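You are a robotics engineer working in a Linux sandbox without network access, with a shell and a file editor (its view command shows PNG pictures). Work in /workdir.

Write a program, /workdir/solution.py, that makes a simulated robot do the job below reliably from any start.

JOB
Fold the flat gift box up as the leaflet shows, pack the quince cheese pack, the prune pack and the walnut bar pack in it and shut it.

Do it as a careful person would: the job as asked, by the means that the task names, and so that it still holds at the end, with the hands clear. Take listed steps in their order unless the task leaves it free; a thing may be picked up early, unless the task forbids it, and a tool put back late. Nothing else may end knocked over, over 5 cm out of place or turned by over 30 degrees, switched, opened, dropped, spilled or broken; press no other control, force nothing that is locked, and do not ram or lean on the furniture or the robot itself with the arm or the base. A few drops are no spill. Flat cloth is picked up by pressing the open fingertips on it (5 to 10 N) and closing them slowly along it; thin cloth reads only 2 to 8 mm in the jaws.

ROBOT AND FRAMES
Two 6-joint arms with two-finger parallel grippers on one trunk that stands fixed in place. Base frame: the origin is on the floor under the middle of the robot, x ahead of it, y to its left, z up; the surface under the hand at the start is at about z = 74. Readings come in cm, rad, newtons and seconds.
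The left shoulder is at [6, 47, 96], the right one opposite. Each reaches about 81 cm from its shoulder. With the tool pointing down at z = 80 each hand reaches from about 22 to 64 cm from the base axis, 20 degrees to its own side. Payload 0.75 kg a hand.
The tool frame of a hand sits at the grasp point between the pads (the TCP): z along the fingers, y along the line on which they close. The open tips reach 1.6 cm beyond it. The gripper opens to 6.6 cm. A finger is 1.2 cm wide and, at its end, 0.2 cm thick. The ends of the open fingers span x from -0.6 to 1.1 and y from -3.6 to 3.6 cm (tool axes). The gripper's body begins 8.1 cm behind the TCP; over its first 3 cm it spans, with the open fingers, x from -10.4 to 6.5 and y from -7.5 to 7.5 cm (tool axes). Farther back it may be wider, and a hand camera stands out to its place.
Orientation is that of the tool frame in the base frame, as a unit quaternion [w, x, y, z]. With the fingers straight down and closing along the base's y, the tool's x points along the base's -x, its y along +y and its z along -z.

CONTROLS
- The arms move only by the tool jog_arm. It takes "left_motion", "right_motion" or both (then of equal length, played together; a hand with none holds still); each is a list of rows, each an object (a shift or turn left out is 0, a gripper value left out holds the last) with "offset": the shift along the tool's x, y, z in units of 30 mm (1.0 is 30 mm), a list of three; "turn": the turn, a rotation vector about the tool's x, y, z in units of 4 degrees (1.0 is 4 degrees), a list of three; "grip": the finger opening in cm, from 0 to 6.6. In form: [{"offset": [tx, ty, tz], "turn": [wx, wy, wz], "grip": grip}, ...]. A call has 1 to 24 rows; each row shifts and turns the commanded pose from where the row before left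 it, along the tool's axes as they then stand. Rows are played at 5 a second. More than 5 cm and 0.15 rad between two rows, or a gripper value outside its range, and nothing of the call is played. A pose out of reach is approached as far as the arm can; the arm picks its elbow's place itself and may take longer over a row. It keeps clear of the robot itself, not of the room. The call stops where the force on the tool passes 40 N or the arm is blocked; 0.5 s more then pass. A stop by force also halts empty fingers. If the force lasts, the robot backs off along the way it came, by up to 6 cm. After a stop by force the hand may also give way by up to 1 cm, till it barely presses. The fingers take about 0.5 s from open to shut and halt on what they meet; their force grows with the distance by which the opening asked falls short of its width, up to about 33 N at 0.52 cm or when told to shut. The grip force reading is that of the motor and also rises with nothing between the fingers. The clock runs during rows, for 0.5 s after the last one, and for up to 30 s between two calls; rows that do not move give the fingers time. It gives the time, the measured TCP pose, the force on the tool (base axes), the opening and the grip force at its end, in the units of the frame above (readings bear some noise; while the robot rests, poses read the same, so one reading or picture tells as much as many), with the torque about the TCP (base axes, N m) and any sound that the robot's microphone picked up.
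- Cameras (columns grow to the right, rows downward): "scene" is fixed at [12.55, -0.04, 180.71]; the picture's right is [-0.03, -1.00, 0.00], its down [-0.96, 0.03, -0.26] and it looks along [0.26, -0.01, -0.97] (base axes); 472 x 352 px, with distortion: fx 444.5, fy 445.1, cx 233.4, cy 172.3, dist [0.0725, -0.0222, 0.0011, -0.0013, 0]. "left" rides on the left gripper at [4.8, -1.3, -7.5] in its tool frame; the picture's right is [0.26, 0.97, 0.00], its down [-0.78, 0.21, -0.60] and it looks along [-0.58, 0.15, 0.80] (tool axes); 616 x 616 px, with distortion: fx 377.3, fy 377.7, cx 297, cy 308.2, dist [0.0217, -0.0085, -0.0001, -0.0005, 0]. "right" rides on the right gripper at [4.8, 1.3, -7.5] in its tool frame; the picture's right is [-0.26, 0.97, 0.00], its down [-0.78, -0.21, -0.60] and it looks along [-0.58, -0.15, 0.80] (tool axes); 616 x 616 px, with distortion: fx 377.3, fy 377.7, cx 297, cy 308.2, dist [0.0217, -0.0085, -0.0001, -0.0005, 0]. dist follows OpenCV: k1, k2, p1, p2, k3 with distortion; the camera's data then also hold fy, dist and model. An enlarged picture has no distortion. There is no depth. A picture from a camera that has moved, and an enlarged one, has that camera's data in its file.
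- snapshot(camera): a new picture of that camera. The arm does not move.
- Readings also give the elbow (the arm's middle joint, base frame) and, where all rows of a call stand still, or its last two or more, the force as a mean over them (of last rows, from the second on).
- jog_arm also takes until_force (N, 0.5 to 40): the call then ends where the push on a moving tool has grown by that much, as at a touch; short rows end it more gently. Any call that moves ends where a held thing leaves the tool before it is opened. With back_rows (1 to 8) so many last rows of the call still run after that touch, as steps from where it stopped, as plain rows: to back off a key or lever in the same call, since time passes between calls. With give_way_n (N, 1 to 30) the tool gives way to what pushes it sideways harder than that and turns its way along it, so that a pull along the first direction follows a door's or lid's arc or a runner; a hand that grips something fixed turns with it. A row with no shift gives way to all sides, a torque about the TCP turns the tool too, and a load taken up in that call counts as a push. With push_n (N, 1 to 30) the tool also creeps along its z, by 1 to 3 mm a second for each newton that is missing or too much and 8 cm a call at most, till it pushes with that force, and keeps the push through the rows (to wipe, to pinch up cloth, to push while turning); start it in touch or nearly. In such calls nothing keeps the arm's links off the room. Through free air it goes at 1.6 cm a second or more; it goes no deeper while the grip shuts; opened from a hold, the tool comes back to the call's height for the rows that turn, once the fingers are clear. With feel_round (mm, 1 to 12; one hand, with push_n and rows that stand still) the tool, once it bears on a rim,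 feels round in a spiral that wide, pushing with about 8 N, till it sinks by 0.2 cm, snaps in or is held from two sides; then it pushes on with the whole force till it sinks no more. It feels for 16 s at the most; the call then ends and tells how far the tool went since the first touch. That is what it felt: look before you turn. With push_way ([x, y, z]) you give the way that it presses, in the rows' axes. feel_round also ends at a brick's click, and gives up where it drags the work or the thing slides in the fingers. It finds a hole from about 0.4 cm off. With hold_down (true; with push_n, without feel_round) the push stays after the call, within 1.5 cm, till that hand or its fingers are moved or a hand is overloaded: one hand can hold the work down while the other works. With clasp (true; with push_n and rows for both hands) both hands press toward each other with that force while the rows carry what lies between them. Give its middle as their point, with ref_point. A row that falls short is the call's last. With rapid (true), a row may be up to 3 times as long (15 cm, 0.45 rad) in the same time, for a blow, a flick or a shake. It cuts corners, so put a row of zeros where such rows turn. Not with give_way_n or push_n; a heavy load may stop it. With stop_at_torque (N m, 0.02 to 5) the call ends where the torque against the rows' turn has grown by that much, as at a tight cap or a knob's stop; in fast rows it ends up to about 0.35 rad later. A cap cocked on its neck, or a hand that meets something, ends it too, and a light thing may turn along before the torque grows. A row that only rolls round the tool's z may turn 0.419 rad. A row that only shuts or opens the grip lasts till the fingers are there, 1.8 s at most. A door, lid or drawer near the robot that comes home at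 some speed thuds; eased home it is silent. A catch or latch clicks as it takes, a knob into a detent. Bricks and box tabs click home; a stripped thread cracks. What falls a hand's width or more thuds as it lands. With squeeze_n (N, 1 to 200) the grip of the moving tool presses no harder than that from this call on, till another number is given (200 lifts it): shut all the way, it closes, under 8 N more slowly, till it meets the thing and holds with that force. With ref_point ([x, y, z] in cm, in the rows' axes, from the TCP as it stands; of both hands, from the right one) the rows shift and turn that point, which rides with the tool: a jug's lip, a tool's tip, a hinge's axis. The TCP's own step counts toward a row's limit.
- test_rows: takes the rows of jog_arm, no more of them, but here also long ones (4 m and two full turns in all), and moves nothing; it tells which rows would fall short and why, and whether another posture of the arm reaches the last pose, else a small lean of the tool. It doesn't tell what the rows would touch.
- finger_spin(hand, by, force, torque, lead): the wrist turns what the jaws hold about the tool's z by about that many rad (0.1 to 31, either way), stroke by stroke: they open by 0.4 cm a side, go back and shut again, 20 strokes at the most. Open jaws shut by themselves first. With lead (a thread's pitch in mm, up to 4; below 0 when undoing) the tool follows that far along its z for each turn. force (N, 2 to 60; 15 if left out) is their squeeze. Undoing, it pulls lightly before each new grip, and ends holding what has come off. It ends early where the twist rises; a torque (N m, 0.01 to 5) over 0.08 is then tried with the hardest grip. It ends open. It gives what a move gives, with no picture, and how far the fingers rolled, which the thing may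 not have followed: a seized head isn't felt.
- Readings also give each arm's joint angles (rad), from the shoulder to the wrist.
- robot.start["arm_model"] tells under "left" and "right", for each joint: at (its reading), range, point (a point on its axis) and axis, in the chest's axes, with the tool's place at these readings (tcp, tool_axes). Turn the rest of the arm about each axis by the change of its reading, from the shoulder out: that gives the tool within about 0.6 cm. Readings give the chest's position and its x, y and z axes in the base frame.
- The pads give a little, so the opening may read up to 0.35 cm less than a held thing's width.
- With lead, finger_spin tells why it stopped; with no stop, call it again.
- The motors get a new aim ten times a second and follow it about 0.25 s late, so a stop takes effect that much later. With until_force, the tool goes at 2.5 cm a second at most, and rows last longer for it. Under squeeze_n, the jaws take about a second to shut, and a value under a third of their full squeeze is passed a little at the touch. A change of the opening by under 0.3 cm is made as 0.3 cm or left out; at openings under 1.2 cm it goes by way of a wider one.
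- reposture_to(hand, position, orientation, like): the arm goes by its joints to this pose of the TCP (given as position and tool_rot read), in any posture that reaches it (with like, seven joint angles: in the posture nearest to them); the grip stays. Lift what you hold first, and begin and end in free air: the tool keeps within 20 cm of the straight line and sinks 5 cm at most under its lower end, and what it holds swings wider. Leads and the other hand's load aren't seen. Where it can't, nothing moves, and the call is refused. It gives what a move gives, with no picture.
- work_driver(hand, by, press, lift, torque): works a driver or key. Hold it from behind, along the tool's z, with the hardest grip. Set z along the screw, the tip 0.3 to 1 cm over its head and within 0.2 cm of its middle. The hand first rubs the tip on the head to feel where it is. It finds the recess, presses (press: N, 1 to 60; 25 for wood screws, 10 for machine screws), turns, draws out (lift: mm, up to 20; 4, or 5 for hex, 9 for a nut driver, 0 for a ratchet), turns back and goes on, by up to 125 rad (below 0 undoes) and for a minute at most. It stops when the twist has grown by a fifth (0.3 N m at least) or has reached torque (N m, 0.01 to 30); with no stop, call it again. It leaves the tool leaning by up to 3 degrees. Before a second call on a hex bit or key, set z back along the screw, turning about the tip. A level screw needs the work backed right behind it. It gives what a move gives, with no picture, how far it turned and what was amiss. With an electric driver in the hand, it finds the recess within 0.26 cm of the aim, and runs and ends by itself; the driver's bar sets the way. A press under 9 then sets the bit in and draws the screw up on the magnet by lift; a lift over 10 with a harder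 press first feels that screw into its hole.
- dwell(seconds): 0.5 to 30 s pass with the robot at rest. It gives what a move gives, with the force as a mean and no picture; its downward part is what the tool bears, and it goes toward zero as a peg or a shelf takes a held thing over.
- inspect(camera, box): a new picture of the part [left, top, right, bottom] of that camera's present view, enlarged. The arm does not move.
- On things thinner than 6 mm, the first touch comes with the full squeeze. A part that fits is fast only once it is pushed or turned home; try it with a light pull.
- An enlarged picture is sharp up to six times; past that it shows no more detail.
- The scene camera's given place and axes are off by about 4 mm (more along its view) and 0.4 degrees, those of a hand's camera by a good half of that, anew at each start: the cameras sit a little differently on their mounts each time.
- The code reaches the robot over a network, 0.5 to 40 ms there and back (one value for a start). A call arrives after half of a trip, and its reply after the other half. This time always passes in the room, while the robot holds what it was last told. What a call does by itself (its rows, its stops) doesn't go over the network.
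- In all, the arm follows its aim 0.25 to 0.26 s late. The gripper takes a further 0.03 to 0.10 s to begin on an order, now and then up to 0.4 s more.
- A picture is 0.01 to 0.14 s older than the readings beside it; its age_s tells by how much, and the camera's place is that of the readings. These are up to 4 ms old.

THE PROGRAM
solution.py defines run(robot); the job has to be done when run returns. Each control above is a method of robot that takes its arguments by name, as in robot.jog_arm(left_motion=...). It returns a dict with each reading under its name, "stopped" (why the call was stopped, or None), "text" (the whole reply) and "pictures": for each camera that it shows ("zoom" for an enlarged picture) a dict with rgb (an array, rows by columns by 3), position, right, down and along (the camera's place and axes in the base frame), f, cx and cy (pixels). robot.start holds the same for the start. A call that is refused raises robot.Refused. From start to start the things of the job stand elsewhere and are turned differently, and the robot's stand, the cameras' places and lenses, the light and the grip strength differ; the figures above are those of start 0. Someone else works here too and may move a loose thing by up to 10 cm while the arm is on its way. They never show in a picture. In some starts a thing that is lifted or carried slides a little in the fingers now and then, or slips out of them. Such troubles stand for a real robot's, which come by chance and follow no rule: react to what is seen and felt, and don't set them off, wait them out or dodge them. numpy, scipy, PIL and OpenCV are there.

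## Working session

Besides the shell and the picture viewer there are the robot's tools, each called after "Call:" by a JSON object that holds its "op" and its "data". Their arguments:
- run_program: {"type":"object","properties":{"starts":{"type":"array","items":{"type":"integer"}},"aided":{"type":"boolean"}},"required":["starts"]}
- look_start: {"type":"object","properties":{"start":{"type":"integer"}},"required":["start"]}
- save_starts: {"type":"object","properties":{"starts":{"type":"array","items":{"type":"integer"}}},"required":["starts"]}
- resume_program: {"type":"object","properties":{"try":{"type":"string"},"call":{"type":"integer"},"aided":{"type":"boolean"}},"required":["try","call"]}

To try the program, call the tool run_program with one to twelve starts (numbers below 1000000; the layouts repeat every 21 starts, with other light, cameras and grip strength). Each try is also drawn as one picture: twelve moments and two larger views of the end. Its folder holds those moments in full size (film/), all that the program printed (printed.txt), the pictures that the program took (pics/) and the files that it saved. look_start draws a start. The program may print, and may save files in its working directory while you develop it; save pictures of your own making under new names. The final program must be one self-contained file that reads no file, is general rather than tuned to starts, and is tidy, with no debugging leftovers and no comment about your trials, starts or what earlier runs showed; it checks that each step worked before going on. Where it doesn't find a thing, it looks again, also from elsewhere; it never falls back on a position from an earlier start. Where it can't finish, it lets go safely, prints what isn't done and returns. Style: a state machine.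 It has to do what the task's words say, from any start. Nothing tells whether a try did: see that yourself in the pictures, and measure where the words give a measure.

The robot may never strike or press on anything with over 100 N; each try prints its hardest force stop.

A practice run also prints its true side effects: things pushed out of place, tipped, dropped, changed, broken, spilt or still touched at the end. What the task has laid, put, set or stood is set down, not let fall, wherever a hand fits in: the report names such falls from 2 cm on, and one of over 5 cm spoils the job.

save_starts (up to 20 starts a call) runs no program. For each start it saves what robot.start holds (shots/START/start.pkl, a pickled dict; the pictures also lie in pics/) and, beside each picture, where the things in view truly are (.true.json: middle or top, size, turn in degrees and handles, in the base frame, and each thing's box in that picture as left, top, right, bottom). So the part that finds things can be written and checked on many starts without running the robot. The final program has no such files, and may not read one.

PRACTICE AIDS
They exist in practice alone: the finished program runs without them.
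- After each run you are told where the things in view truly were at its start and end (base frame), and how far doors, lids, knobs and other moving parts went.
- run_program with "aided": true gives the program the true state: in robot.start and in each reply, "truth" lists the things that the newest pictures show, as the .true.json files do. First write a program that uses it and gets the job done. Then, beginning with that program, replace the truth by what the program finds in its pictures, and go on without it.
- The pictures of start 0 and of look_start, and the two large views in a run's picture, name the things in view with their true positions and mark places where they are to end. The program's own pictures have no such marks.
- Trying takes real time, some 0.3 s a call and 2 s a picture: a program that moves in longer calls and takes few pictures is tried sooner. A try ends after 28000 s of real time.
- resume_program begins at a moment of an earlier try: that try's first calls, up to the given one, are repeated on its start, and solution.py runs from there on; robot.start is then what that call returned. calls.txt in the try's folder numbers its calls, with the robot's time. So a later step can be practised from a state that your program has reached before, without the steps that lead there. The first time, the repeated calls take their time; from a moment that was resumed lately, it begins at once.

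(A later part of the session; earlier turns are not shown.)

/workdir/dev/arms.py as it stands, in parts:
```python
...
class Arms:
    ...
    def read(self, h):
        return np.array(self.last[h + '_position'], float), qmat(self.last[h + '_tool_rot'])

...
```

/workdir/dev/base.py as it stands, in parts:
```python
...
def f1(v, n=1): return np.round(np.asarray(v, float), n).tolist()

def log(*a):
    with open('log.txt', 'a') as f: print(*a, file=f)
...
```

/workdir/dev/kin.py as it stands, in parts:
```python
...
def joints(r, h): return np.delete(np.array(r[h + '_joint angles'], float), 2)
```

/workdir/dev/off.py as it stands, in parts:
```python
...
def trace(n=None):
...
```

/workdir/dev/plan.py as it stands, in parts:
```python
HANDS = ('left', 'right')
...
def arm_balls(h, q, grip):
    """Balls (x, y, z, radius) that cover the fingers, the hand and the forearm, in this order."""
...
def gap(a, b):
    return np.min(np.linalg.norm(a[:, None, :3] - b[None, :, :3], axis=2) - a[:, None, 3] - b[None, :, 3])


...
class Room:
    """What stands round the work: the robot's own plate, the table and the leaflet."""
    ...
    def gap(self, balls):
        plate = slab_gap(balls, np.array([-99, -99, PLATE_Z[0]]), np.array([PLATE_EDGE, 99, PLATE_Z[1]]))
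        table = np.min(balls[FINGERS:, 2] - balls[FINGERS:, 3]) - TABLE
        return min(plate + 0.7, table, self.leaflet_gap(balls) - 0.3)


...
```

Call:
{"op": "run_program", "data": {"starts": [5,0], "aided": true}}

```text
start 5: the program ran to its end; ended at 762 s after 311 calls; force stops 5, the hardest at 40 N; side effects: none; picture: runs/043_start5/film.png
truly, at the start (base frame, cm): flat gift box middle [33.8, 5.1, 74.1], turned -8.0 degrees; quince cheese pack middle [29.9, -26.1, 75.1], turned -164.0 degrees; flat gift box inside top [33.8, 5.3, 74.3], turned -8.0 degrees; prune pack middle [32.3, -41.4, 75.1], turned -73.0 degrees; walnut bar pack middle [42.2, -21.0, 75.0], turned 80.0 degrees; flat gift box front wall middle [32.1, -6.5, 74.1], turned to -0.0 degrees (shut 90.0, open 0.0); flat gift box wall top middle [31.7, -9.3, 74.1], turned to -0.0 degrees (shut 90.0, open 0.0); flat gift box left front ear middle [21.0, -4.9, 74.1], turned to -0.0 degrees (shut 90.0, open 0.0); flat gift box left side middle [22.6, 6.7, 74.1], turned to 0.0 degrees (shut 90.0, open 0.0); flat gift box inner wall middle [31.3, -12.1, 74.1], turned to 0.0 degrees (shut 90.0, open 0.0); flat gift box right front ear middle [43.2, -8.1, 74.1], turned to -0.0 degrees (shut 90.0, open 0.0); flat gift box right side middle [44.9, 3.6, 74.1], turned to 0.0 degrees (shut 90.0, open 0.0); flat gift box back wall middle [35.4, 16.8, 74.1], turned to -0.0 degrees (shut 90.0, open 0.0); flat gift box left back ear middle [24.3, 18.3, 74.1], turned to 0.0 degrees (shut 90.0, open 0.0); flat gift box right back ear middle [46.5, 15.1, 74.1], turned to 0.0 degrees (shut 90.0, open 0.0); flat gift box lid middle [37.0, 27.9, 74.1], turned to 0.0 degrees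 (shut 90.0, open 0.0)
truly, at the end (base frame, cm): flat gift box middle [35.7, 4.9, 74.1], turned 2.0 degrees; quince cheese pack middle [29.9, -26.1, 75.1], turned -164.0 degrees; flat gift box inside top [35.7, 5.0, 74.3], turned 2.0 degrees; prune pack middle [32.3, -41.4, 75.1], turned -73.0 degrees; walnut bar pack middle [42.2, -28.5, 75.0], turned 80.0 degrees; flat gift box inner wall middle [36.0, -5.9, 80.8], turned to 21.8 degrees (shut 90.0, open 0.0); flat gift box left back ear middle [29.6, 13.9, 76.8], turned to 83.3 degrees (shut 90.0, open 0.0); flat gift box right back ear middle [41.4, 14.2, 76.8], turned to 83.6 degrees (shut 90.0, open 0.0); flat gift box wall top middle [36.1, -7.4, 78.4], turned to 53.9 degrees (shut 90.0, open 0.0); flat gift box back wall middle [35.4, 16.6, 74.1], turned to 0.0 degrees (shut 90.0, open 0.0); flat gift box left side middle [27.0, 4.6, 76.7], turned to 87.8 degrees (shut 90.0, open 0.0); flat gift box front wall middle [36.0, -5.9, 76.1], turned to 50.5 degrees (shut 90.0, open 0.0); flat gift box left front ear middle [30.2, -4.3, 76.8], turned to 85.4 degrees (shut 90.0, open 0.0); flat gift box right side middle [44.4, 5.1, 76.7], turned to 88.7 degrees (shut 90.0, open 0.0); flat gift box right front ear middle [41.8, -4.0, 76.8], turned to 86.2 degrees (shut 90.0, open 0.0); flat gift box lid middle [35.1, 27.8, 74.1], turned to -0.0 degrees (shut 90.0, open 0.0)
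truly, parts that move: flat gift box front wall turns from 90 (shut) to 0 (open) degrees: -0 at the start, -0.1 to 90.6 on the way, 50.5 at the end; flat gift box wall top turns from 90 (shut) to 0 (open) degrees: -0 at the start, -0.9 to 95.8 on the way, 53.9 at the end; flat gift box left front ear turns from 90 (shut) to 0 (open) degrees: -0 at the start, -28.6 to 142.2 on the way, 85.4 at the end; flat gift box left side turns from 90 (shut) to 0 (open) degrees: 0 at the start, 0 to 147 on the way, 87.8 at the end; flat gift box inner wall turns from 90 (shut) to 0 (open) degrees: 0 at the start, 0 to 48.6 on the way, 21.8 at the end; flat gift box right front ear turns from 90 (shut) to 0 (open) degrees: -0 at the start, -36.3 to 142.9 on the way, 86.2 at the end; flat gift box right side turns from 90 (shut) to 0 (open) degrees: 0 at the start, 0 to 148.8 on the way, 88.7 at the end; flat gift box back wall turns from 90 (shut) to 0 (open) degrees: -0 at the start, -0.2 to 0.4 on the way, 0 at the end
Not done: the step "front_roll" and all after it, since stopped in row 4 (right hand): the force on the tool passed its limit at 40 N (the readings are from after the stop); the commanded pose is now the measured one.

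start 0: the program ran to its end; ended at 319 s after 139 calls; force stops 2, the hardest at 48 N; side effects: none; picture: runs/043_start0/film.png
truly, at the start (base frame, cm): flat gift box middle [38.2, 10.6, 74.1], turned 9.0 degrees; quince cheese pack middle [41.9, -20.7, 75.1], turned -172.0 degrees; flat gift box inside top [38.2, 10.8, 74.3], turned 9.0 degrees; prune pack middle [57.0, -29.3, 75.1], turned -85.0 degrees; walnut bar pack middle [33.6, -25.4, 75.0], turned -78.0 degrees; flat gift box left side middle [27.2, 8.9, 74.1], turned to 0.0 degrees (shut 90.0, open 0.0); flat gift box front wall middle [40.1, -1.0, 74.1], turned to -0.0 degrees (shut 90.0, open 0.0); flat gift box back wall middle [36.4, 22.2, 74.1], turned to -0.0 degrees (shut 90.0, open 0.0); flat gift box left front ear middle [29.0, -2.7, 74.1], turned to -0.0 degrees (shut 90.0, open 0.0); flat gift box left back ear middle [25.4, 20.4, 74.1], turned to 0.0 degrees (shut 90.0, open 0.0); flat gift box wall top middle [40.5, -3.8, 74.1], turned to -0.0 degrees (shut 90.0, open 0.0); flat gift box right side middle [49.3, 12.4, 74.1], turned to 0.0 degrees (shut 90.0, open 0.0); flat gift box inner wall middle [41.0, -6.6, 74.1], turned to 0.0 degrees (shut 90.0, open 0.0); flat gift box right front ear middle [51.1, 0.8, 74.1], turned to -0.0 degrees (shut 90.0, open 0.0); flat gift box right back ear middle [47.5, 23.9, 74.1], turned to 0.0 degrees (shut 90.0, open 0.0); flat gift box lid middle [34.7, 33.3, 74.1], turned to 0.0 degrees (shut 90.0, open 0.0)
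truly, at the end (base frame, cm): flat gift box middle [40.6, 6.0, 74.2], turned 2.0 degrees; quince cheese pack middle [42.2, -27.9, 75.1], turned -172.0 degrees; flat gift box inside top [40.6, 6.2, 74.3], turned 2.0 degrees; prune pack middle [57.0, -29.3, 75.1], turned -85.0 degrees; walnut bar pack middle [32.4, -29.0, 75.0], turned -78.0 degrees; flat gift box lid flap middle [39.6, 39.7, 74.2], turned to 0.1 degrees (shut 90.0, open 0.0); flat gift box left lid wing middle [29.7, 29.0, 74.2], turned to 0.1 degrees (shut 90.0, open 0.0); flat gift box lid middle [39.9, 28.9, 74.1], turned to 0.1 degrees (shut 90.0, open 0.0); flat gift box left back ear middle [29.4, 17.3, 75.4], turned to -0.0 degrees (shut 90.0, open 0.0); flat gift box right lid wing middle [50.1, 29.6, 74.2], turned to 0.1 degrees (shut 90.0, open 0.0); flat gift box back wall middle [40.3, 17.7, 74.2], turned to -0.2 degrees (shut 90.0, open 0.0); flat gift box inner wall middle [41.1, -11.5, 74.2], turned to 0.0 degrees (shut 90.0, open 0.0); flat gift box right back ear middle [51.5, 18.0, 74.2], turned to 0.0 degrees (shut 90.0, open 0.0); flat gift box left front ear middle [30.1, -6.1, 75.4], turned to 0.2 degrees (shut 90.0, open 0.0); flat gift box wall top middle [41.1, -8.6, 74.2], turned to 0.0 degrees (shut 90.0, open 0.0); flat gift box left side middle [29.7, 5.7, 75.4], turned to 29.6 degrees (shut 90.0, open 0.0)
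truly, parts that move: flat gift box left side turns from 90 (shut) to 0 (open) degrees: 0 at the start, 0 to 41.9 on the way, 29.6 at the end; flat gift box front wall turns from 90 (shut) to 0 (open) degrees: -0 at the start, -0 to 0.2 on the way, 0.1 at the end; flat gift box back wall turns from 90 (shut) to 0 (open) degrees: -0 at the start, -0.3 to -0 on the way, -0.2 at the end; flat gift box left front ear turns from 90 (shut) to 0 (open) degrees: -0 at the start, -0 to 0.3 on the way, 0.2 at the end; flat gift box left back ear turns from 90 (shut) to 0 (open) degrees: 0 at the start, 0 to 0 on the way, -0 at the end; flat gift box wall top turns from 90 (shut) to 0 (open) degrees: -0 at the start, -0 to -0 on the way, 0 at the end; flat gift box right side turns from 90 (shut) to 0 (open) degrees: 0 at the start, 0 to 0 on the way, 0 at the end; flat gift box inner wall turns from 90 (shut) to 0 (open) degrees: 0 at the start, 0 to 0 on the way, 0 at the end
Not done: the step "sides" and all after it, since the side does not stand upright.
```

```bash
cd /workdir/dev; cat > l <<'E'
#!/bin/bash
# l [runprefix] : log
d=$(ls -d /workdir/runs/${1}* | tail -1); cut -c1-${2:-190} $d/log.txt | sed 's/np.float64//g'
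E
./l 043_start5; echo; ./l 043_start0
```

```text
== orient n=0 t=0 real=0
   find [33.5, 4.0, -0.14] 0.87
   room {'left': (30, 40, 102), 'right': (30, -40, 102)} [[51.0, -18.0], [60.0, 23.0]] 1.0 18.5
[4] look s 0.93 373 d=[-0.7,-1.2,0.1]   box=33.8,5.1,-8
== calibrate n=4 t=3 real=7
[6] look l 0.87 146 d=[-0.5,-0.7,0.1]   
[8] look l 0.93 112 d=[-0.3,-0.5,0.0]   
[12] look r 0.85 191 d=[-0.2,-0.7,0.0]   
[14] look r 0.91 112 d=[-0.2,-0.7,-0.0]   
[16] look r 0.83 101 d=[-0.2,-0.6,-0.0]   
[19] look s 0.91 367 d=[-0.2,-0.7,-0.0]   
== clear n=19 t=43 real=51
[20] pack quince s 0.87 d=[-0.1,-0.4,2.2]  
[21] pack quince s 1.00 d=[-0.1,-0.4,0.0]  
[22] pack prune s 0.90 d=[-0.0,-0.3,-2.3]  
[23] pack prune s 1.00 d=[-0.1,-0.3,-0.5]  
[24] pack walnut s 1.00 d=[-0.1,-0.5,-0.5]  
[25] pack walnut s 1.00 d=[-0.3,-0.5,-0.5]  
   pack walnut 2.7159438094964474 (0, 1, 0)
[27] pack walnut r 1.00 d=[-0.3,-0.8,0.1]  
[30] grasp r:[11.6,-24.8,0.0] e=[-0.2,-0.0,-0.3] F=[0,-1,2] g=3.92  
[33] down r:[12.7,-32.2,-0.0] e=[-0.2,-0.2,-0.3] F=[-1,0,7] g=3.92  
[36] pack walnut r 1.00 d=[-0.5,-0.8,-0.5]  
== sides n=37 t=63 real=76
   choose left 0.5 (6, 10, -1) [-4.0, 4.0, 0.5, 0.4, 0.4, -0.8]
   place ((1.444483921179326), ((35.0), (4.0), 0.0))
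[39] look r 0.82 71 d=[-0.2,-0.7,-0.0]   
[42] look l 0.90 48 d=[-0.2,-0.7,0.0]   box=33.8,5.2,-8
[45] dragged l:[-1.7,21.8,0.4] e=[0.3,0.9,-0.1] F=[1,8,9] g=5.0 r:[1.3,-3.0,0.5] e=[-2.2,0.7,-0.0] F=[-12,-6,15] g=4.88  box=34.8,5.2,-3
[50] look s 0.95 383 d=[-0.2,-0.7,-0.4]   box=35.4,5.1,-2
   choose left 1.1 (6, 10, -1) [-4.0, 4.0, 0.6, -0.1, 0.7, -0.7]
[52] look r 0.79 99 d=[-0.2,-0.6,-0.5]   
[55] look l 0.74 101 d=[-0.2,-0.7,-0.6]   box=35.4,5.2,-2
[57] look l* 0.43 33 d=[-0.3,-0.6,-0.7]   
[58] down l:[14.0,6.0,-0.2] e=[-0.5,-0.0,-0.3] F=[-8,7,5] g=6.59  
[60] in l:[13.5,6.6,-0.2] e=[-0.3,0.6,-0.3] F=[20,-6,-3] g=6.62  box=35.3,5.5,-2
[61] up l:[11.2,6.9,4.1] e=[-0.3,0.9,-0.1] F=[19,-5,5] g=6.59 far=56 box=35.3,5.7,-1
[63] look l 0.71 82 d=[-0.3,-0.7,-0.2]  far=24 
[65] over l:[5.4,5.9,2.9] e=[0.4,0.2,0.3] F=[17,-8,3] g=3.74 far_be=-6 far_fe=-6 far=139 
[66] over l:[5.2,5.9,2.8] e=[0.2,0.3,0.2] F=[11,-2,5] g=3.74 far_be=-12 far_fe=-12 far=141 box=35.2,5.7,-1
[67] over l:[5.1,6.0,2.7] e=[0.1,0.4,0.1] F=[14,-4,7] g=3.77 far_be=-16 far_fe=-16 far=143 box=35.2,5.7,0
[68] over l:[4.9,6.1,2.5] e=[-0.1,0.4,0.0] F=[12,-3,8] g=3.77 far_be=-21 far_fe=-21 far=144 box=35.1,5.8,0
[69] held l:[4.5,6.2,2.3] e=[-0.4,0.6,-0.3] F=[11,-2,7] g=3.74 far_be=-36 far_fe=-36 far=149 box=35.0,5.9,0
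[74] look s 0.94 393 d=[-0.2,-0.5,0.3]  far_be=-17 far_fe?=-17 far?=88 box=35.1,5.9,0
== sides n=74 t=165 real=240
   choose left -2.2 (0, 4, 1) [4.0, -2.0, 0.4, 0.2, 0.4, -0.9]
   place ((1.48534992219865), ((40.0), (12.0), -0.2617993877991494))
[76] look r 0.81 77 d=[-0.2,-0.5,0.3]   
[79] look l 0.88 96 d=[-0.2,-0.3,0.2]   
[82] dragged l:[10.8,27.8,0.5] e=[-0.7,-0.3,-0.1] F=[-14,0,15] g=4.92 r:[4.4,3.5,0.5] e=[-0.0,-0.4,-0.1] F=[-7,-14,13] g=4.96  box=40.4,11.8,-13
[87] look s 0.95 395 d=[-0.2,-0.5,0.1]   box=40.4,11.9,-13
   choose left 1.4 (-6, 10, 1) [2.0, -8.0, 0.6, -0.1, 0.7, -0.7]
[89] look r 0.80 86 d=[-0.2,-0.5,0.1]   
[92] look l* 0.55 63 d=[-0.4,-0.6,0.2]   box=40.5,12.0,-13
[94] look l* 0.32 30 d=[-0.3,-0.6,0.1]   
[95] down l:[-14.7,-5.7,-0.1] e=[-0.3,0.3,-0.2] F=[-6,9,7] g=6.59  
[97] in l:[-13.7,-5.9,-0.1] e=[0.1,0.1,-0.2] F=[-12,6,10] g=6.62  
[98] up l:[-11.3,-6.0,4.2] e=[0.3,0.0,-0.0] F=[-10,4,0] g=6.59 near=57 box=40.6,12.0,-12
[100] look l* 0.48 44 d=[-0.4,-0.8,-0.6] WRONG {near: 29/25} near=25 
[102] over l:[-5.4,-6.3,2.7] e=[-0.4,0.1,0.1] F=[-13,10,14] g=3.7 near_be=-12 near_fe=-12 near=142 
[103] over l:[-5.2,-6.3,2.5] e=[-0.2,0.1,-0.1] F=[-12,10,13] g=3.7 near_be=-21 near_fe=-21 near=145 
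[104] held l:[-5.1,-6.3,2.3] e=[-0.1,0.1,-0.2] F=[-8,4,10] g=3.7 near_be=-28 near_fe=-29 near=147 box=40.7,12.0,-12
[109] look s 0.88 417 d=[-0.3,-0.6,-0.4]  near_be=-13 near_fe?=-13 near=87 box=40.7,12.1,-12
== sides n=109 t=279 real=691
== ears n=109 t=279 real=691
   choose right -0.9 (-1,) [0.0, 5.0, 0.4, 0.4, -0.2, -0.9]
   place ((2.1713203435596373), ((38.0), (4.0), 0.08726646259971647))
[111] look r 0.76 86 d=[-0.3,-0.6,-0.4]   
[114] look l 0.95 55 d=[-0.2,-0.5,-0.5]   
[117] dragged l:[-7.4,13.5,0.5] e=[0.0,1.0,-0.1] F=[-1,10,10] g=5.0 r:[-0.4,-11.0,0.5] e=[-1.1,0.0,-0.0] F=[-8,-6,9] g=4.96  box=38.5,6.3,-2
[122] look s 0.81 384 d=[-0.3,-0.4,-0.2]   box=38.7,6.2,-2
   choose right 0.8 (-1,) [-0.0, 3.0, 0.4, 0.1, -0.4, -0.9]
[124] look l 0.67 66 d=[-0.2,-0.4,-0.2]   
[127] look r* 0.52 31 d=[-0.2,-0.4,-0.1]   
[129] shut r:[-9.7,-12.4,3.0] e=[0.2,-0.1,-0.0] F=[0,2,3] g=0.18 near_fe=-14 near=86 
[131] ear r:[-6.5,-6.2,3.0] e=[0.0,-0.2,-0.1] F=[-6,-12,2] g=0.18 near_fe=142 near=89 
[139] look s 0.81 382 d=[-0.3,-0.4,-0.2]  near_fe=84 near=88 box=38.8,6.2,-2
== ears n=139 t=358 real=813
   choose left 0.8 (-1,) [0.0, -5.0, 0.6, -0.3, 0.6, -0.7]
[141] look r 0.79 112 d=[-0.3,-0.4,-0.2]   
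[144] look l* 0.46 25 d=[-0.3,-0.4,-0.2]   
[146] shut l:[-9.6,12.5,3.1] e=[0.0,0.2,0.1] F=[0,-1,6] g=0.18 near=87 
[148] ear l:[-6.5,6.0,3.3] e=[0.0,-0.1,0.1] F=[0,0,1] g=0.18 near_be=142 box=38.8,6.3,-2
[155] look s 0.87 413 d=[-0.3,-0.4,-0.2]  near_be=84 box=38.8,6.4,-2
== ears n=155 t=407 real=879
   choose right -9.0 None 
   place ((1.5036582705347554), ((34.0), (4.0), 0.0))
[157] look r 0.79 76 d=[-0.3,-0.5,-0.2]   
[160] look l 0.89 47 d=[-0.3,-0.4,-0.2]   
[163] dragged l:[-5.5,20.1,0.5] e=[-0.6,0.6,-0.1] F=[-9,10,16] g=4.88 r:[-3.9,-5.6,0.5] e=[0.9,-0.9,-0.0] F=[0,-8,6] g=4.96  box=35.6,4.5,0
[168] look s 0.80 383 d=[-0.3,-0.4,0.2]   box=35.3,4.8,-1
   choose right 1.2 (1,) [0.0, 5.0, 0.4, 0.4, -0.2, -0.9]
[170] look l 0.70 47 d=[-0.3,-0.4,0.2]   
[173] look r* 0.52 96 d=[-0.2,-0.3,0.3]   box=35.3,4.7,-1
[175] shut r:[9.6,-12.1,3.1] e=[-0.2,0.2,0.1] F=[-4,-4,3] g=0.18 far_fe=-16 
[177] ear r:[6.6,-6.6,3.2] e=[0.1,-0.5,0.0] F=[-14,-19,4] g=0.18 far_fe=143 box=35.2,4.7,-1
[184] look s 0.81 381 d=[-0.3,-0.3,-0.2]  far_fe?=84 box=35.3,4.6,-1
== ears n=184 t=481 real=998
   choose left 1.0 (-1,) [-2.5, -4.0, 0.4, 0.2, 0.4, -0.9]
[186] look r 0.76 93 d=[-0.3,-0.3,-0.2]   
[189] look l 0.77 139 d=[-0.2,-0.3,-0.2] WRONG {near: 87/75} near=75 
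[191] shut l:[9.5,12.2,3.2] e=[-0.2,-0.1,0.1] F=[0,0,3] g=0.18 far_be=-16 
[193] ear l:[6.3,6.2,3.3] e=[-0.3,0.2,0.1] F=[-10,11,2] g=0.18 far_be=142 box=35.2,4.7,0
[200] look s 0.72 331 d=[-0.2,-0.4,-0.6] WRONG {near: 87/75} near_be=83 far_be=84 far?=87 box=35.2,4.8,0
== ears n=200 t=528 real=1075
== front_up n=200 t=528 real=1075
   choose right 1.4 (-1,) [-0.0, 5.0, 0.4, 0.4, -0.2, -0.9]
[202] look l 0.65 44 d=[-0.2,-0.4,-0.6] WRONG {near: 87/75}  
[205] look r 0.84 53 d=[-0.2,-0.5,-0.5] WRONG {near: 87/75}  box=35.3,4.7,0
[207] look r 0.84 40 d=[-0.3,-0.5,-0.6] WRONG {near: 87/75}  
[208] down r:[-0.4,-20.7,-0.0] e=[-0.4,-0.3,-0.1] F=[-2,-7,14] g=6.59  
[210] in r:[-0.2,-19.9,-0.0] e=[-0.2,-0.1,-0.1] F=[-2,-14,11] g=6.59  
[211] up r:[-0.1,-17.1,4.7] e=[-0.1,0.4,0.6] F=[-3,-10,3] g=6.59 inner=49 top=17 box=35.4,4.7,0
[213] look r 0.72 45 d=[-0.2,-0.5,-0.3] WRONG {near: 87/75} inner=20 top=3 
[214] under r:[-0.0,-16.1,3.3] e=[-0.0,-0.6,-0.1] F=[0,-3,-6] g=3.0 front=4 inner=31 top=9 
[216] shut r:[-0.1,-16.4,2.8] e=[-0.1,0.3,0.3] F=[2,5,3] g=0.18 front=8 inner=35 top=11 
[217] front up r:[-0.3,-9.6,8.3] e=[-0.3,-0.8,-0.6] F=[-9,-15,-2] g=0.18 front=85 inner=7 near_fe=88 far_fe=89 far=86 top=1 box=35.3,4.6,-1
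[223] look s 0.70 331 d=[-0.2,-0.4,0.1] WRONG {near: 87/75, front: 56/47, top: 1/4, inner: 6/18} front=47 inner=18 near_fe=84 far_fe?=84 top=4 
== front_top n=223 t=574 real=1155
   choose right 1.3 (1,) [-0.0, 5.0, 0.4, 0.4, -0.2, -0.9]
[225] look l* 0.55 38 d=[-0.3,-0.4,0.1] WRONG {near: 87/75, front: 56/47, top: 1/4, inner: 6/18}  
[228] look r* 0.51 39 d=[-0.2,-0.4,0.1] WRONG {near: 87/75, front: 56/47, top: 1/4, inner: 6/18}  
[230] look r* 0.53 31 d=[-0.4,-0.7,0.4] WRONG {near: 87/75, front: 55/47, top: 1/4, inner: 7/18}  
[234] shut r:[-0.0,-12.0,4.5] e=[-0.0,0.1,0.1] F=[-3,-2,5] g=0.22 front=56 inner=8 far_fe=85 top=-1 box=35.3,4.6,0
[235] top r:[0.0,-12.8,3.9] e=[0.0,0.4,0.5] F=[-2,-6,4] g=0.26 front=44 inner=21 top=27 
[236] top r:[0.1,-13.7,2.4] e=[0.1,0.2,0.4] F=[-4,-10,3] g=0.26 front=24 inner=22 top=79 
[239] look r* 0.42 10 d=[-0.5,-0.4,0.3] WRONG {near: 87/75, front: 42/36, top: 54/45, inner: 24/17} front=36 inner=17 far_fe=84 top=45 box=35.3,4.5,-1
== front_roll n=239 t=602 real=1202
   choose right 0.8 (1,) [0.0, 5.0, 0.4, 0.4, -0.2, -0.9]
  STOP 242 stopped in row 14 (right hand): the force on the tool passed its limit at 40 N (the readings are from after the stop); the commanded pose is now the m
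SETBACK front_roll 242 stopped in row 14 (right hand): the force on the tool passed its limit at 40 N (the readings are from after the stop); the commanded pose is now the measured one
[248] look s 0.77 400 d=[-0.2,-0.4,-0.5] WRONG {inner: 39/22} front=46 inner=22 near_fe=85 near?=88 far_fe?=86 far?=89 top=48 box=35.6,4.4,0
== front_roll n=248 t=620 real=1225
   choose right 1.3 (1,) [-0.0, 5.0, 0.4, 0.4, -0.2, -0.9]
[250] look l 0.68 53 d=[-0.2,-0.5,-0.5] WRONG {inner: 39/22}  
[254] bend r:[0.4,-5.4,5.5] e=[0.4,0.8,2.8] F=[-6,-4,21] g=3.33 front=87 inner=17 near_fe=89 near=90 far_fe=89 far=90 top=95 
  STOP 255 stopped in row 4 (right hand): the force on the tool passed its limit at 40 N (the readings are from after the stop); the commanded pose is now the me
SETBACK front_roll 255 stopped in row 4 (right hand): the force on the tool passed its limit at 40 N (the readings are from after the stop); the commanded pose is now the measured one
[261] look s 0.82 422 d=[-0.3,-0.4,-0.2] WRONG {front: 53/49, top: 35/52, inner: 37/20} front=49 inner=20 near_fe=85 near?=88 far_fe?=86 far?=89 top=52 box=35.7,4.5,0
== front_roll n=261 t=648 real=1257
   choose right 0.6 (1,) [0.0, 5.0, 0.4, 0.4, -0.2, -0.9]
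   place ((0.5689571395710391), ((35.0), (4.0), 0.0))
[263] look r* 0.53 33 d=[-0.3,-0.5,-0.3] WRONG {front: 53/49, top: 34/52, inner: 37/20}  
[266] look l 0.92 48 d=[-0.3,-0.5,-0.2] WRONG {front: 53/45, top: 34/57, inner: 37/22} front=45 inner=22 near_fe=84 far_fe=85 top=57 
[269] dragged l:[-0.6,21.9,0.6] e=[-0.1,-0.3,0.1] F=[3,-5,-7] g=5.0 r:[-0.6,-3.2,0.5] e=[-0.5,0.0,0.0] F=[-3,-4,-2] g=5.0 front=43 inner=21 top=51 box=35.4,4.6,1
[274] look s 0.73 319 d=[-0.3,-0.5,-0.7] WRONG {front: 53/43, top: 35/51, inner: 37/21}  
   choose right 0.6 (1,) [0.0, 5.0, 0.4, 0.4, -0.2, -0.9]
[276] look l 0.72 54 d=[-0.3,-0.5,-0.8] WRONG {front: 53/43, top: 35/51, inner: 37/21}  
[280] bend r:[0.1,-5.8,5.4] e=[0.1,0.4,2.7] F=[-11,-13,25] g=3.15 front=65 inner=26 near_fe=124 near=90 far_fe=123 far=90 top=86 box=35.5,4.7,1
  STOP 281 stopped in row 4 (right hand): the force on the tool passed its limit at 40 N (the readings are from after the stop); the commanded pose is now the me
SETBACK front_roll 281 stopped in row 4 (right hand): the force on the tool passed its limit at 40 N (the readings are from after the stop); the commanded pose is now the measured one
[287] look s 0.78 402 d=[-0.3,-0.4,-0.3] WRONG {top: 45/52, inner: 38/22} front=49 inner=22 near_fe=85 near?=88 far_fe?=86 far?=89 top=52 
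== front_roll n=287 t=709 real=1336
   choose right 1.1 (1,) [-0.0, 5.0, 0.4, 0.4, -0.2, -0.9]
[289] look l 0.67 50 d=[-0.3,-0.4,-0.3] WRONG {top: 45/52, inner: 38/22}  
[293] bend r:[0.3,-5.5,5.4] e=[0.3,0.6,2.8] F=[-7,-6,20] g=3.15 front=87 inner=19 near_fe=90 near=90 far_fe=89 far=90 top=96 
  STOP 294 stopped in row 4 (right hand): the force on the tool passed its limit at 40 N (the readings are from after the stop); the commanded pose is now the me
SETBACK front_roll 294 stopped in row 4 (right hand): the force on the tool passed its limit at 40 N (the readings are from after the stop); the commanded pose is now the measured one
[300] look s 0.80 397 d=[-0.3,-0.5,-0.1] WRONG {front: 54/50, top: 35/54, inner: 38/21} front=50 inner=21 near_fe=85 near?=88 far_fe?=86 far?=89 top=54 box=35.6,4.8,1
== front_roll n=300 t=737 real=1378
   choose right 0.6 (-1,) [-0.0, 5.0, 0.4, 0.4, -0.2, -0.9]
[302] look l* 0.60 45 d=[-0.3,-0.5,-0.1] WRONG {front: 54/50, top: 35/54, inner: 38/21}  
[307] bend r:[0.1,-5.1,5.4] e=[0.1,1.0,2.7] F=[-7,-5,20] g=3.18 front=77 inner=22 near_fe=113 near=92 far_fe=89 far=90 top=86 
  STOP 308 stopped in row 4 (right hand): the force on the tool passed its limit at 40 N (the readings are from after the stop); the commanded pose is now the me
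SETBACK front_roll 308 stopped in row 4 (right hand): the force on the tool passed its limit at 40 N (the readings are from after the stop); the commanded pose is now the measured one
END front=50 inner=22 near_be=83 near_fe=85 near=88 far_be=84 far_fe=86 far=89 top=54 real=1422

== orient n=0 t=0 real=0
   find [38.5, 11.0, 0.17] 0.84
   room {'left': (30, 40, 102), 'right': (30, -40, 102)} [[68.0, 3.0], [58.0, 44.0]] 0.97 21.5
[4] look s 0.93 374 d=[-0.3,-0.5,0.4]   box=38.2,10.6,9
== calibrate n=4 t=3 real=7
[6] look l 0.87 146 d=[-0.3,-0.2,0.4]   
[8] look l 0.96 96 d=[-0.3,-0.2,0.4]   
[11] look l 0.93 87 d=[-0.3,-0.1,0.3]   
[15] look r 0.83 176 d=[-0.3,-0.2,0.3]   
[17] look r 0.87 110 d=[-0.3,-0.2,0.2]   
[19] look r 0.71 130 d=[-0.3,-0.2,0.2]   
[21] look s 0.93 374 d=[-0.3,-0.2,0.3]   
== clear n=21 t=48 real=55
[22] pack quince s 0.97 d=[-0.2,0.1,1.9]  
[23] pack quince s 1.00 d=[-0.2,0.0,1.1]  
[24] pack prune s 1.00 d=[-0.3,0.2,-0.9]  
[25] pack prune s 1.00 d=[-0.4,0.2,-0.5]  
[26] pack walnut s 0.97 d=[-0.1,0.1,-1.8]  
[27] pack walnut s 1.00 d=[-0.2,0.1,-0.2]  
   pack walnut 2.7884438157949774 (0, 1, 0)
[29] pack walnut r 1.00 d=[-0.5,-0.2,1.0]  
[32] grasp r:[-10.8,-34.6,0.1] e=[-0.4,0.2,-0.2] F=[2,0,4] g=3.94  
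[35] down r:[-12.3,-38.0,0.1] e=[-0.1,-0.1,-0.2] F=[1,0,5] g=3.94  
[38] pack walnut r 1.00 d=[-0.5,-0.3,0.2]  
   pack quince 4.7747676028928066 (0, 1, 0)
[40] pack quince r 0.97 d=[-0.5,-0.2,0.6]  
[43] grasp r:[-1.6,-31.5,0.3] e=[-0.1,-0.1,-0.2] F=[2,2,3] g=4.45  
[47] down r:[-2.5,-38.6,0.3] e=[-0.3,-0.1,-0.2] F=[-4,-1,6] g=4.45  
[50] pack quince r 1.00 d=[-0.5,-0.1,0.1]  
== sides n=51 t=84 real=101
   choose left 0.9 (-6, 10, -1) [2.0, -8.0, 0.6, -0.2, 0.7, -0.7]
[53] look r 0.82 105 d=[-0.4,-0.2,0.2]   
[56] look l 0.85 70 d=[-0.5,-0.3,0.1]   box=38.3,10.7,9
[58] look l 0.95 67 d=[-0.5,-0.1,-0.0]   
[59] down l:[-14.5,-5.6,0.0] e=[-0.1,0.4,-0.1] F=[-1,2,12] g=6.6  
[61] in l:[-13.8,-5.7,0.0] e=[-0.0,0.3,-0.1] F=[-14,6,9] g=6.6  box=38.1,10.6,9
[62] up l:[-12.5,-5.7,3.4] e=[-1.0,0.3,-0.8] F=[-13,0,-3] g=6.6 near=42 box=38.2,10.6,9
[64] look l 0.86 70 d=[-0.4,-0.3,0.1]  near=16 
SETBACK sides 65 a row fell short
  STOP 67 stopped in row 3 (right hand): the force on the tool passed its limit at 48 N (the readings are from after the stop); the commanded pose is now the me
[71] look s 0.92 370 d=[-0.4,-0.2,0.1]   box=38.1,10.6,9
== sides n=71 t=122 real=158
   choose left 0.7 (-6, 10, -1) [2.0, -8.0, 0.6, -0.2, 0.7, -0.7]
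[73] look r 0.66 94 d=[-0.5,-0.2,0.1]   
[76] look l 0.79 51 d=[-0.5,-0.2,0.0]   
SETBACK sides 77 a row fell short
  STOP 79 stopped in row 3 (right hand): the force on the tool passed its limit at 40 N (the readings are from after the stop); the commanded pose is now the me
[83] look s 0.92 369 d=[-0.4,-0.1,0.3]   box=37.7,10.4,8
== sides n=83 t=151 real=194
   choose left 0.5 (-6, -6, -1) [4.0, -8.0, 0.6, -0.2, 0.7, -0.7]
   place ((2.0273116518098737), ((40.0), (4.0), 0.0))
[85] look r 0.87 55 d=[-0.4,-0.1,0.3]   
[88] look l 0.92 56 d=[-0.4,-0.1,0.3]   
[91] dragged l:[4.9,15.2,0.6] e=[-0.4,0.3,0.0] F=[-8,6,8] g=5.03 r:[1.4,-9.8,0.7] e=[0.1,-0.2,0.1] F=[3,4,-2] g=5.03  box=40.6,5.8,2
[96] look s 0.93 375 d=[-0.5,-0.1,-0.3]   
   choose left 1.7 (-6, 4, -1) [4.0, -8.0, 0.6, -0.2, 0.7, -0.7]
[98] look r 0.89 124 d=[-0.5,-0.1,-0.4]   
[101] look l 0.80 52 d=[-0.5,-0.1,-0.4]   
[103] over l:[-3.9,-5.4,2.6] e=[1.0,0.7,0.1] F=[-8,11,3] g=3.6  
[104] over l:[-3.7,-5.3,2.3] e=[1.3,0.9,-0.2] F=[-9,12,3] g=3.6  
[105] held l:[-3.5,-5.3,2.3] e=[1.4,0.9,-0.2] F=[-5,6,3] g=3.6  
[110] look s 0.84 344 d=[-0.5,-0.1,-0.3] WRONG {near_fe: -12/0, near_be: -12/-0}  box=40.6,5.9,2
SETBACK sides 110 the side does not stand upright
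[111] look s 0.87 352 d=[-0.5,-0.1,-0.3] WRONG {near_fe: -10/0, near_be: -9/-0}  
== sides n=111 t=227 real=311
   choose left 1.7 (-6, 4, -1) [4.0, -8.0, 0.6, -0.2, 0.7, -0.7]
[113] look r 0.90 126 d=[-0.5,-0.1,-0.3] WRONG {near_fe: -9/0, near_be: -9/-0}  
[116] look l 0.61 45 d=[-0.5,-0.1,-0.4] WRONG {near_fe: -9/0, near_be: -9/-0}  
[118] over l:[-3.9,-5.5,2.7] e=[1.1,0.6,0.2] F=[-8,13,2] g=3.6  
[119] over l:[-3.5,-5.1,2.3] e=[1.5,1.0,-0.2] F=[-7,10,2] g=3.6  
[120] held l:[-3.4,-5.1,2.2] e=[1.6,1.0,-0.2] F=[-4,6,3] g=3.6  
[125] look s 0.83 342 d=[-0.5,-0.1,-0.3] WRONG {near_fe: -12/0, near_be: -14/-0}  
SETBACK sides 125 the side does not stand upright
[126] look s 0.86 349 d=[-0.5,-0.1,-0.3] WRONG {near_fe: -10/0, near_be: -10/-0}  
== sides n=126 t=274 real=369
   choose left 1.7 (-6, 4, -1) [4.0, -8.0, 0.6, -0.2, 0.7, -0.7]
[128] look r 0.89 126 d=[-0.5,-0.1,-0.3] WRONG {near_fe: -9/0, near_be: -10/-0}  
[131] look l 0.64 46 d=[-0.5,-0.1,-0.3] WRONG {near_fe: -9/0, near_be: -10/-0}  
[133] over l:[-4.0,-5.5,2.5] e=[0.9,0.7,0.0] F=[-7,12,3] g=3.6 near=30 
[134] held l:[-3.9,-5.5,2.5] e=[1.1,0.6,0.0] F=[-5,7,2] g=3.6  
[139] look s 0.81 334 d=[-0.5,-0.1,-0.3] WRONG {near_fe: -13/0, near_be: -14/-0}  box=40.6,6.0,2
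SETBACK sides 139 the side does not stand upright
END near=30 real=435
```

```bash
cd /workdir/dev; cat > /tmp/s.py <<'E'
exec(open('/workdir/dev/off.py').read())
T=trace('043_start0')
for n in (65,66,67,77):
    t=T[n]; r=t[2]; print(n,t[4],[l for l in r['text'].split('\n') if 'short' in l or 'reach' in l or 'stop' in l])
    for h in HANDS:
        q=joints(r,h); B=arm_balls(h,q,r[h+'_gripper_width']); print('  ',h,r[h+'_position'],f1(q,2),r[h+'_force'],'sent',f1(t[1][h][0]),'room',round(Room().gap(B),1))
    print('  gap',gap(*[arm_balls(h,joints(r,h),r[h+'_gripper_width']) for h in HANDS]))
E
python3 /tmp/s.py
```

```text
65 jog_arm ["left hand out of reach, approached as far as the arm can: row 3 (row 3: the arm would meet the robot's body; short by 1.3 cm and 0.017 rad)"]
   left [26.69, 2.27, 77.33] [1.18, 0.63, 1.66, -0.2, 0.64, -0.11] [1.3, -1.3, 3.6] sent [35.6, 3.5, 79.8] room 0.3
   right [42.27, 1.87, 76.36] [0.71, 1.06, 1.04, 0.94, 1.0, -1.77] [2.9, -0.9, 27.9] sent [41.7, 0.6, 72.9] room 2.5
  gap 8.320824667774433
66 jog_arm []
   left [25.55, 2.77, 82.5] [1.2, 0.5, 1.7, -0.18, 0.72, -0.11] [3.7, -9.2, -3.6] sent [25.6, 2.4, 83.8] room 0.4
   right [42.27, 1.87, 76.36] [0.71, 1.06, 1.04, 0.94, 1.0, -1.77] [2.8, -2.4, 27.2] sent [42.3, 1.9, 76.4] room 2.5
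  gap 9.44505977932529
67 jog_arm ['stops so far: 1, the hardest at 48 N', 'stopped in row 3 (right hand): the force on the tool passed its limit at 48 N (the readings are from after the stop); the commanded pose is now the measured one']
   left [25.51, 2.8, 82.55] [1.2, 0.5, 1.7, -0.18, 0.72, -0.11] [1.1, -3.0, -0.4] sent [25.6, 2.4, 83.8] room 0.5
   right [42.26, 1.89, 76.45] [0.71, 1.06, 1.04, 0.94, 1.0, -1.77] [-3.4, -2.9, 3.1] sent [42.0, 0.1, 72.7] room 2.6
  gap 9.367880326369884
77 jog_arm ["left hand out of reach, approached as far as the arm can: row 3 (row 3: the arm would meet the robot's body; short by 0.7 cm and 0.0 rad)", 'stops so far: 1, the hardest at 48 N']
   left [26.04, 1.55, 78.07] [1.21, 0.62, 1.67, -0.25, 0.62, -0.03] [0.7, -0.4, 3.8] sent [35.4, 3.5, 79.8] room -0.6
   right [42.37, 2.01, 76.42] [0.71, 1.05, 1.05, 0.94, 0.97, -1.77] [5.0, 1.3, 16.7] sent [41.5, 0.7, 72.9] room 2.6
  gap 8.728989877790541
```

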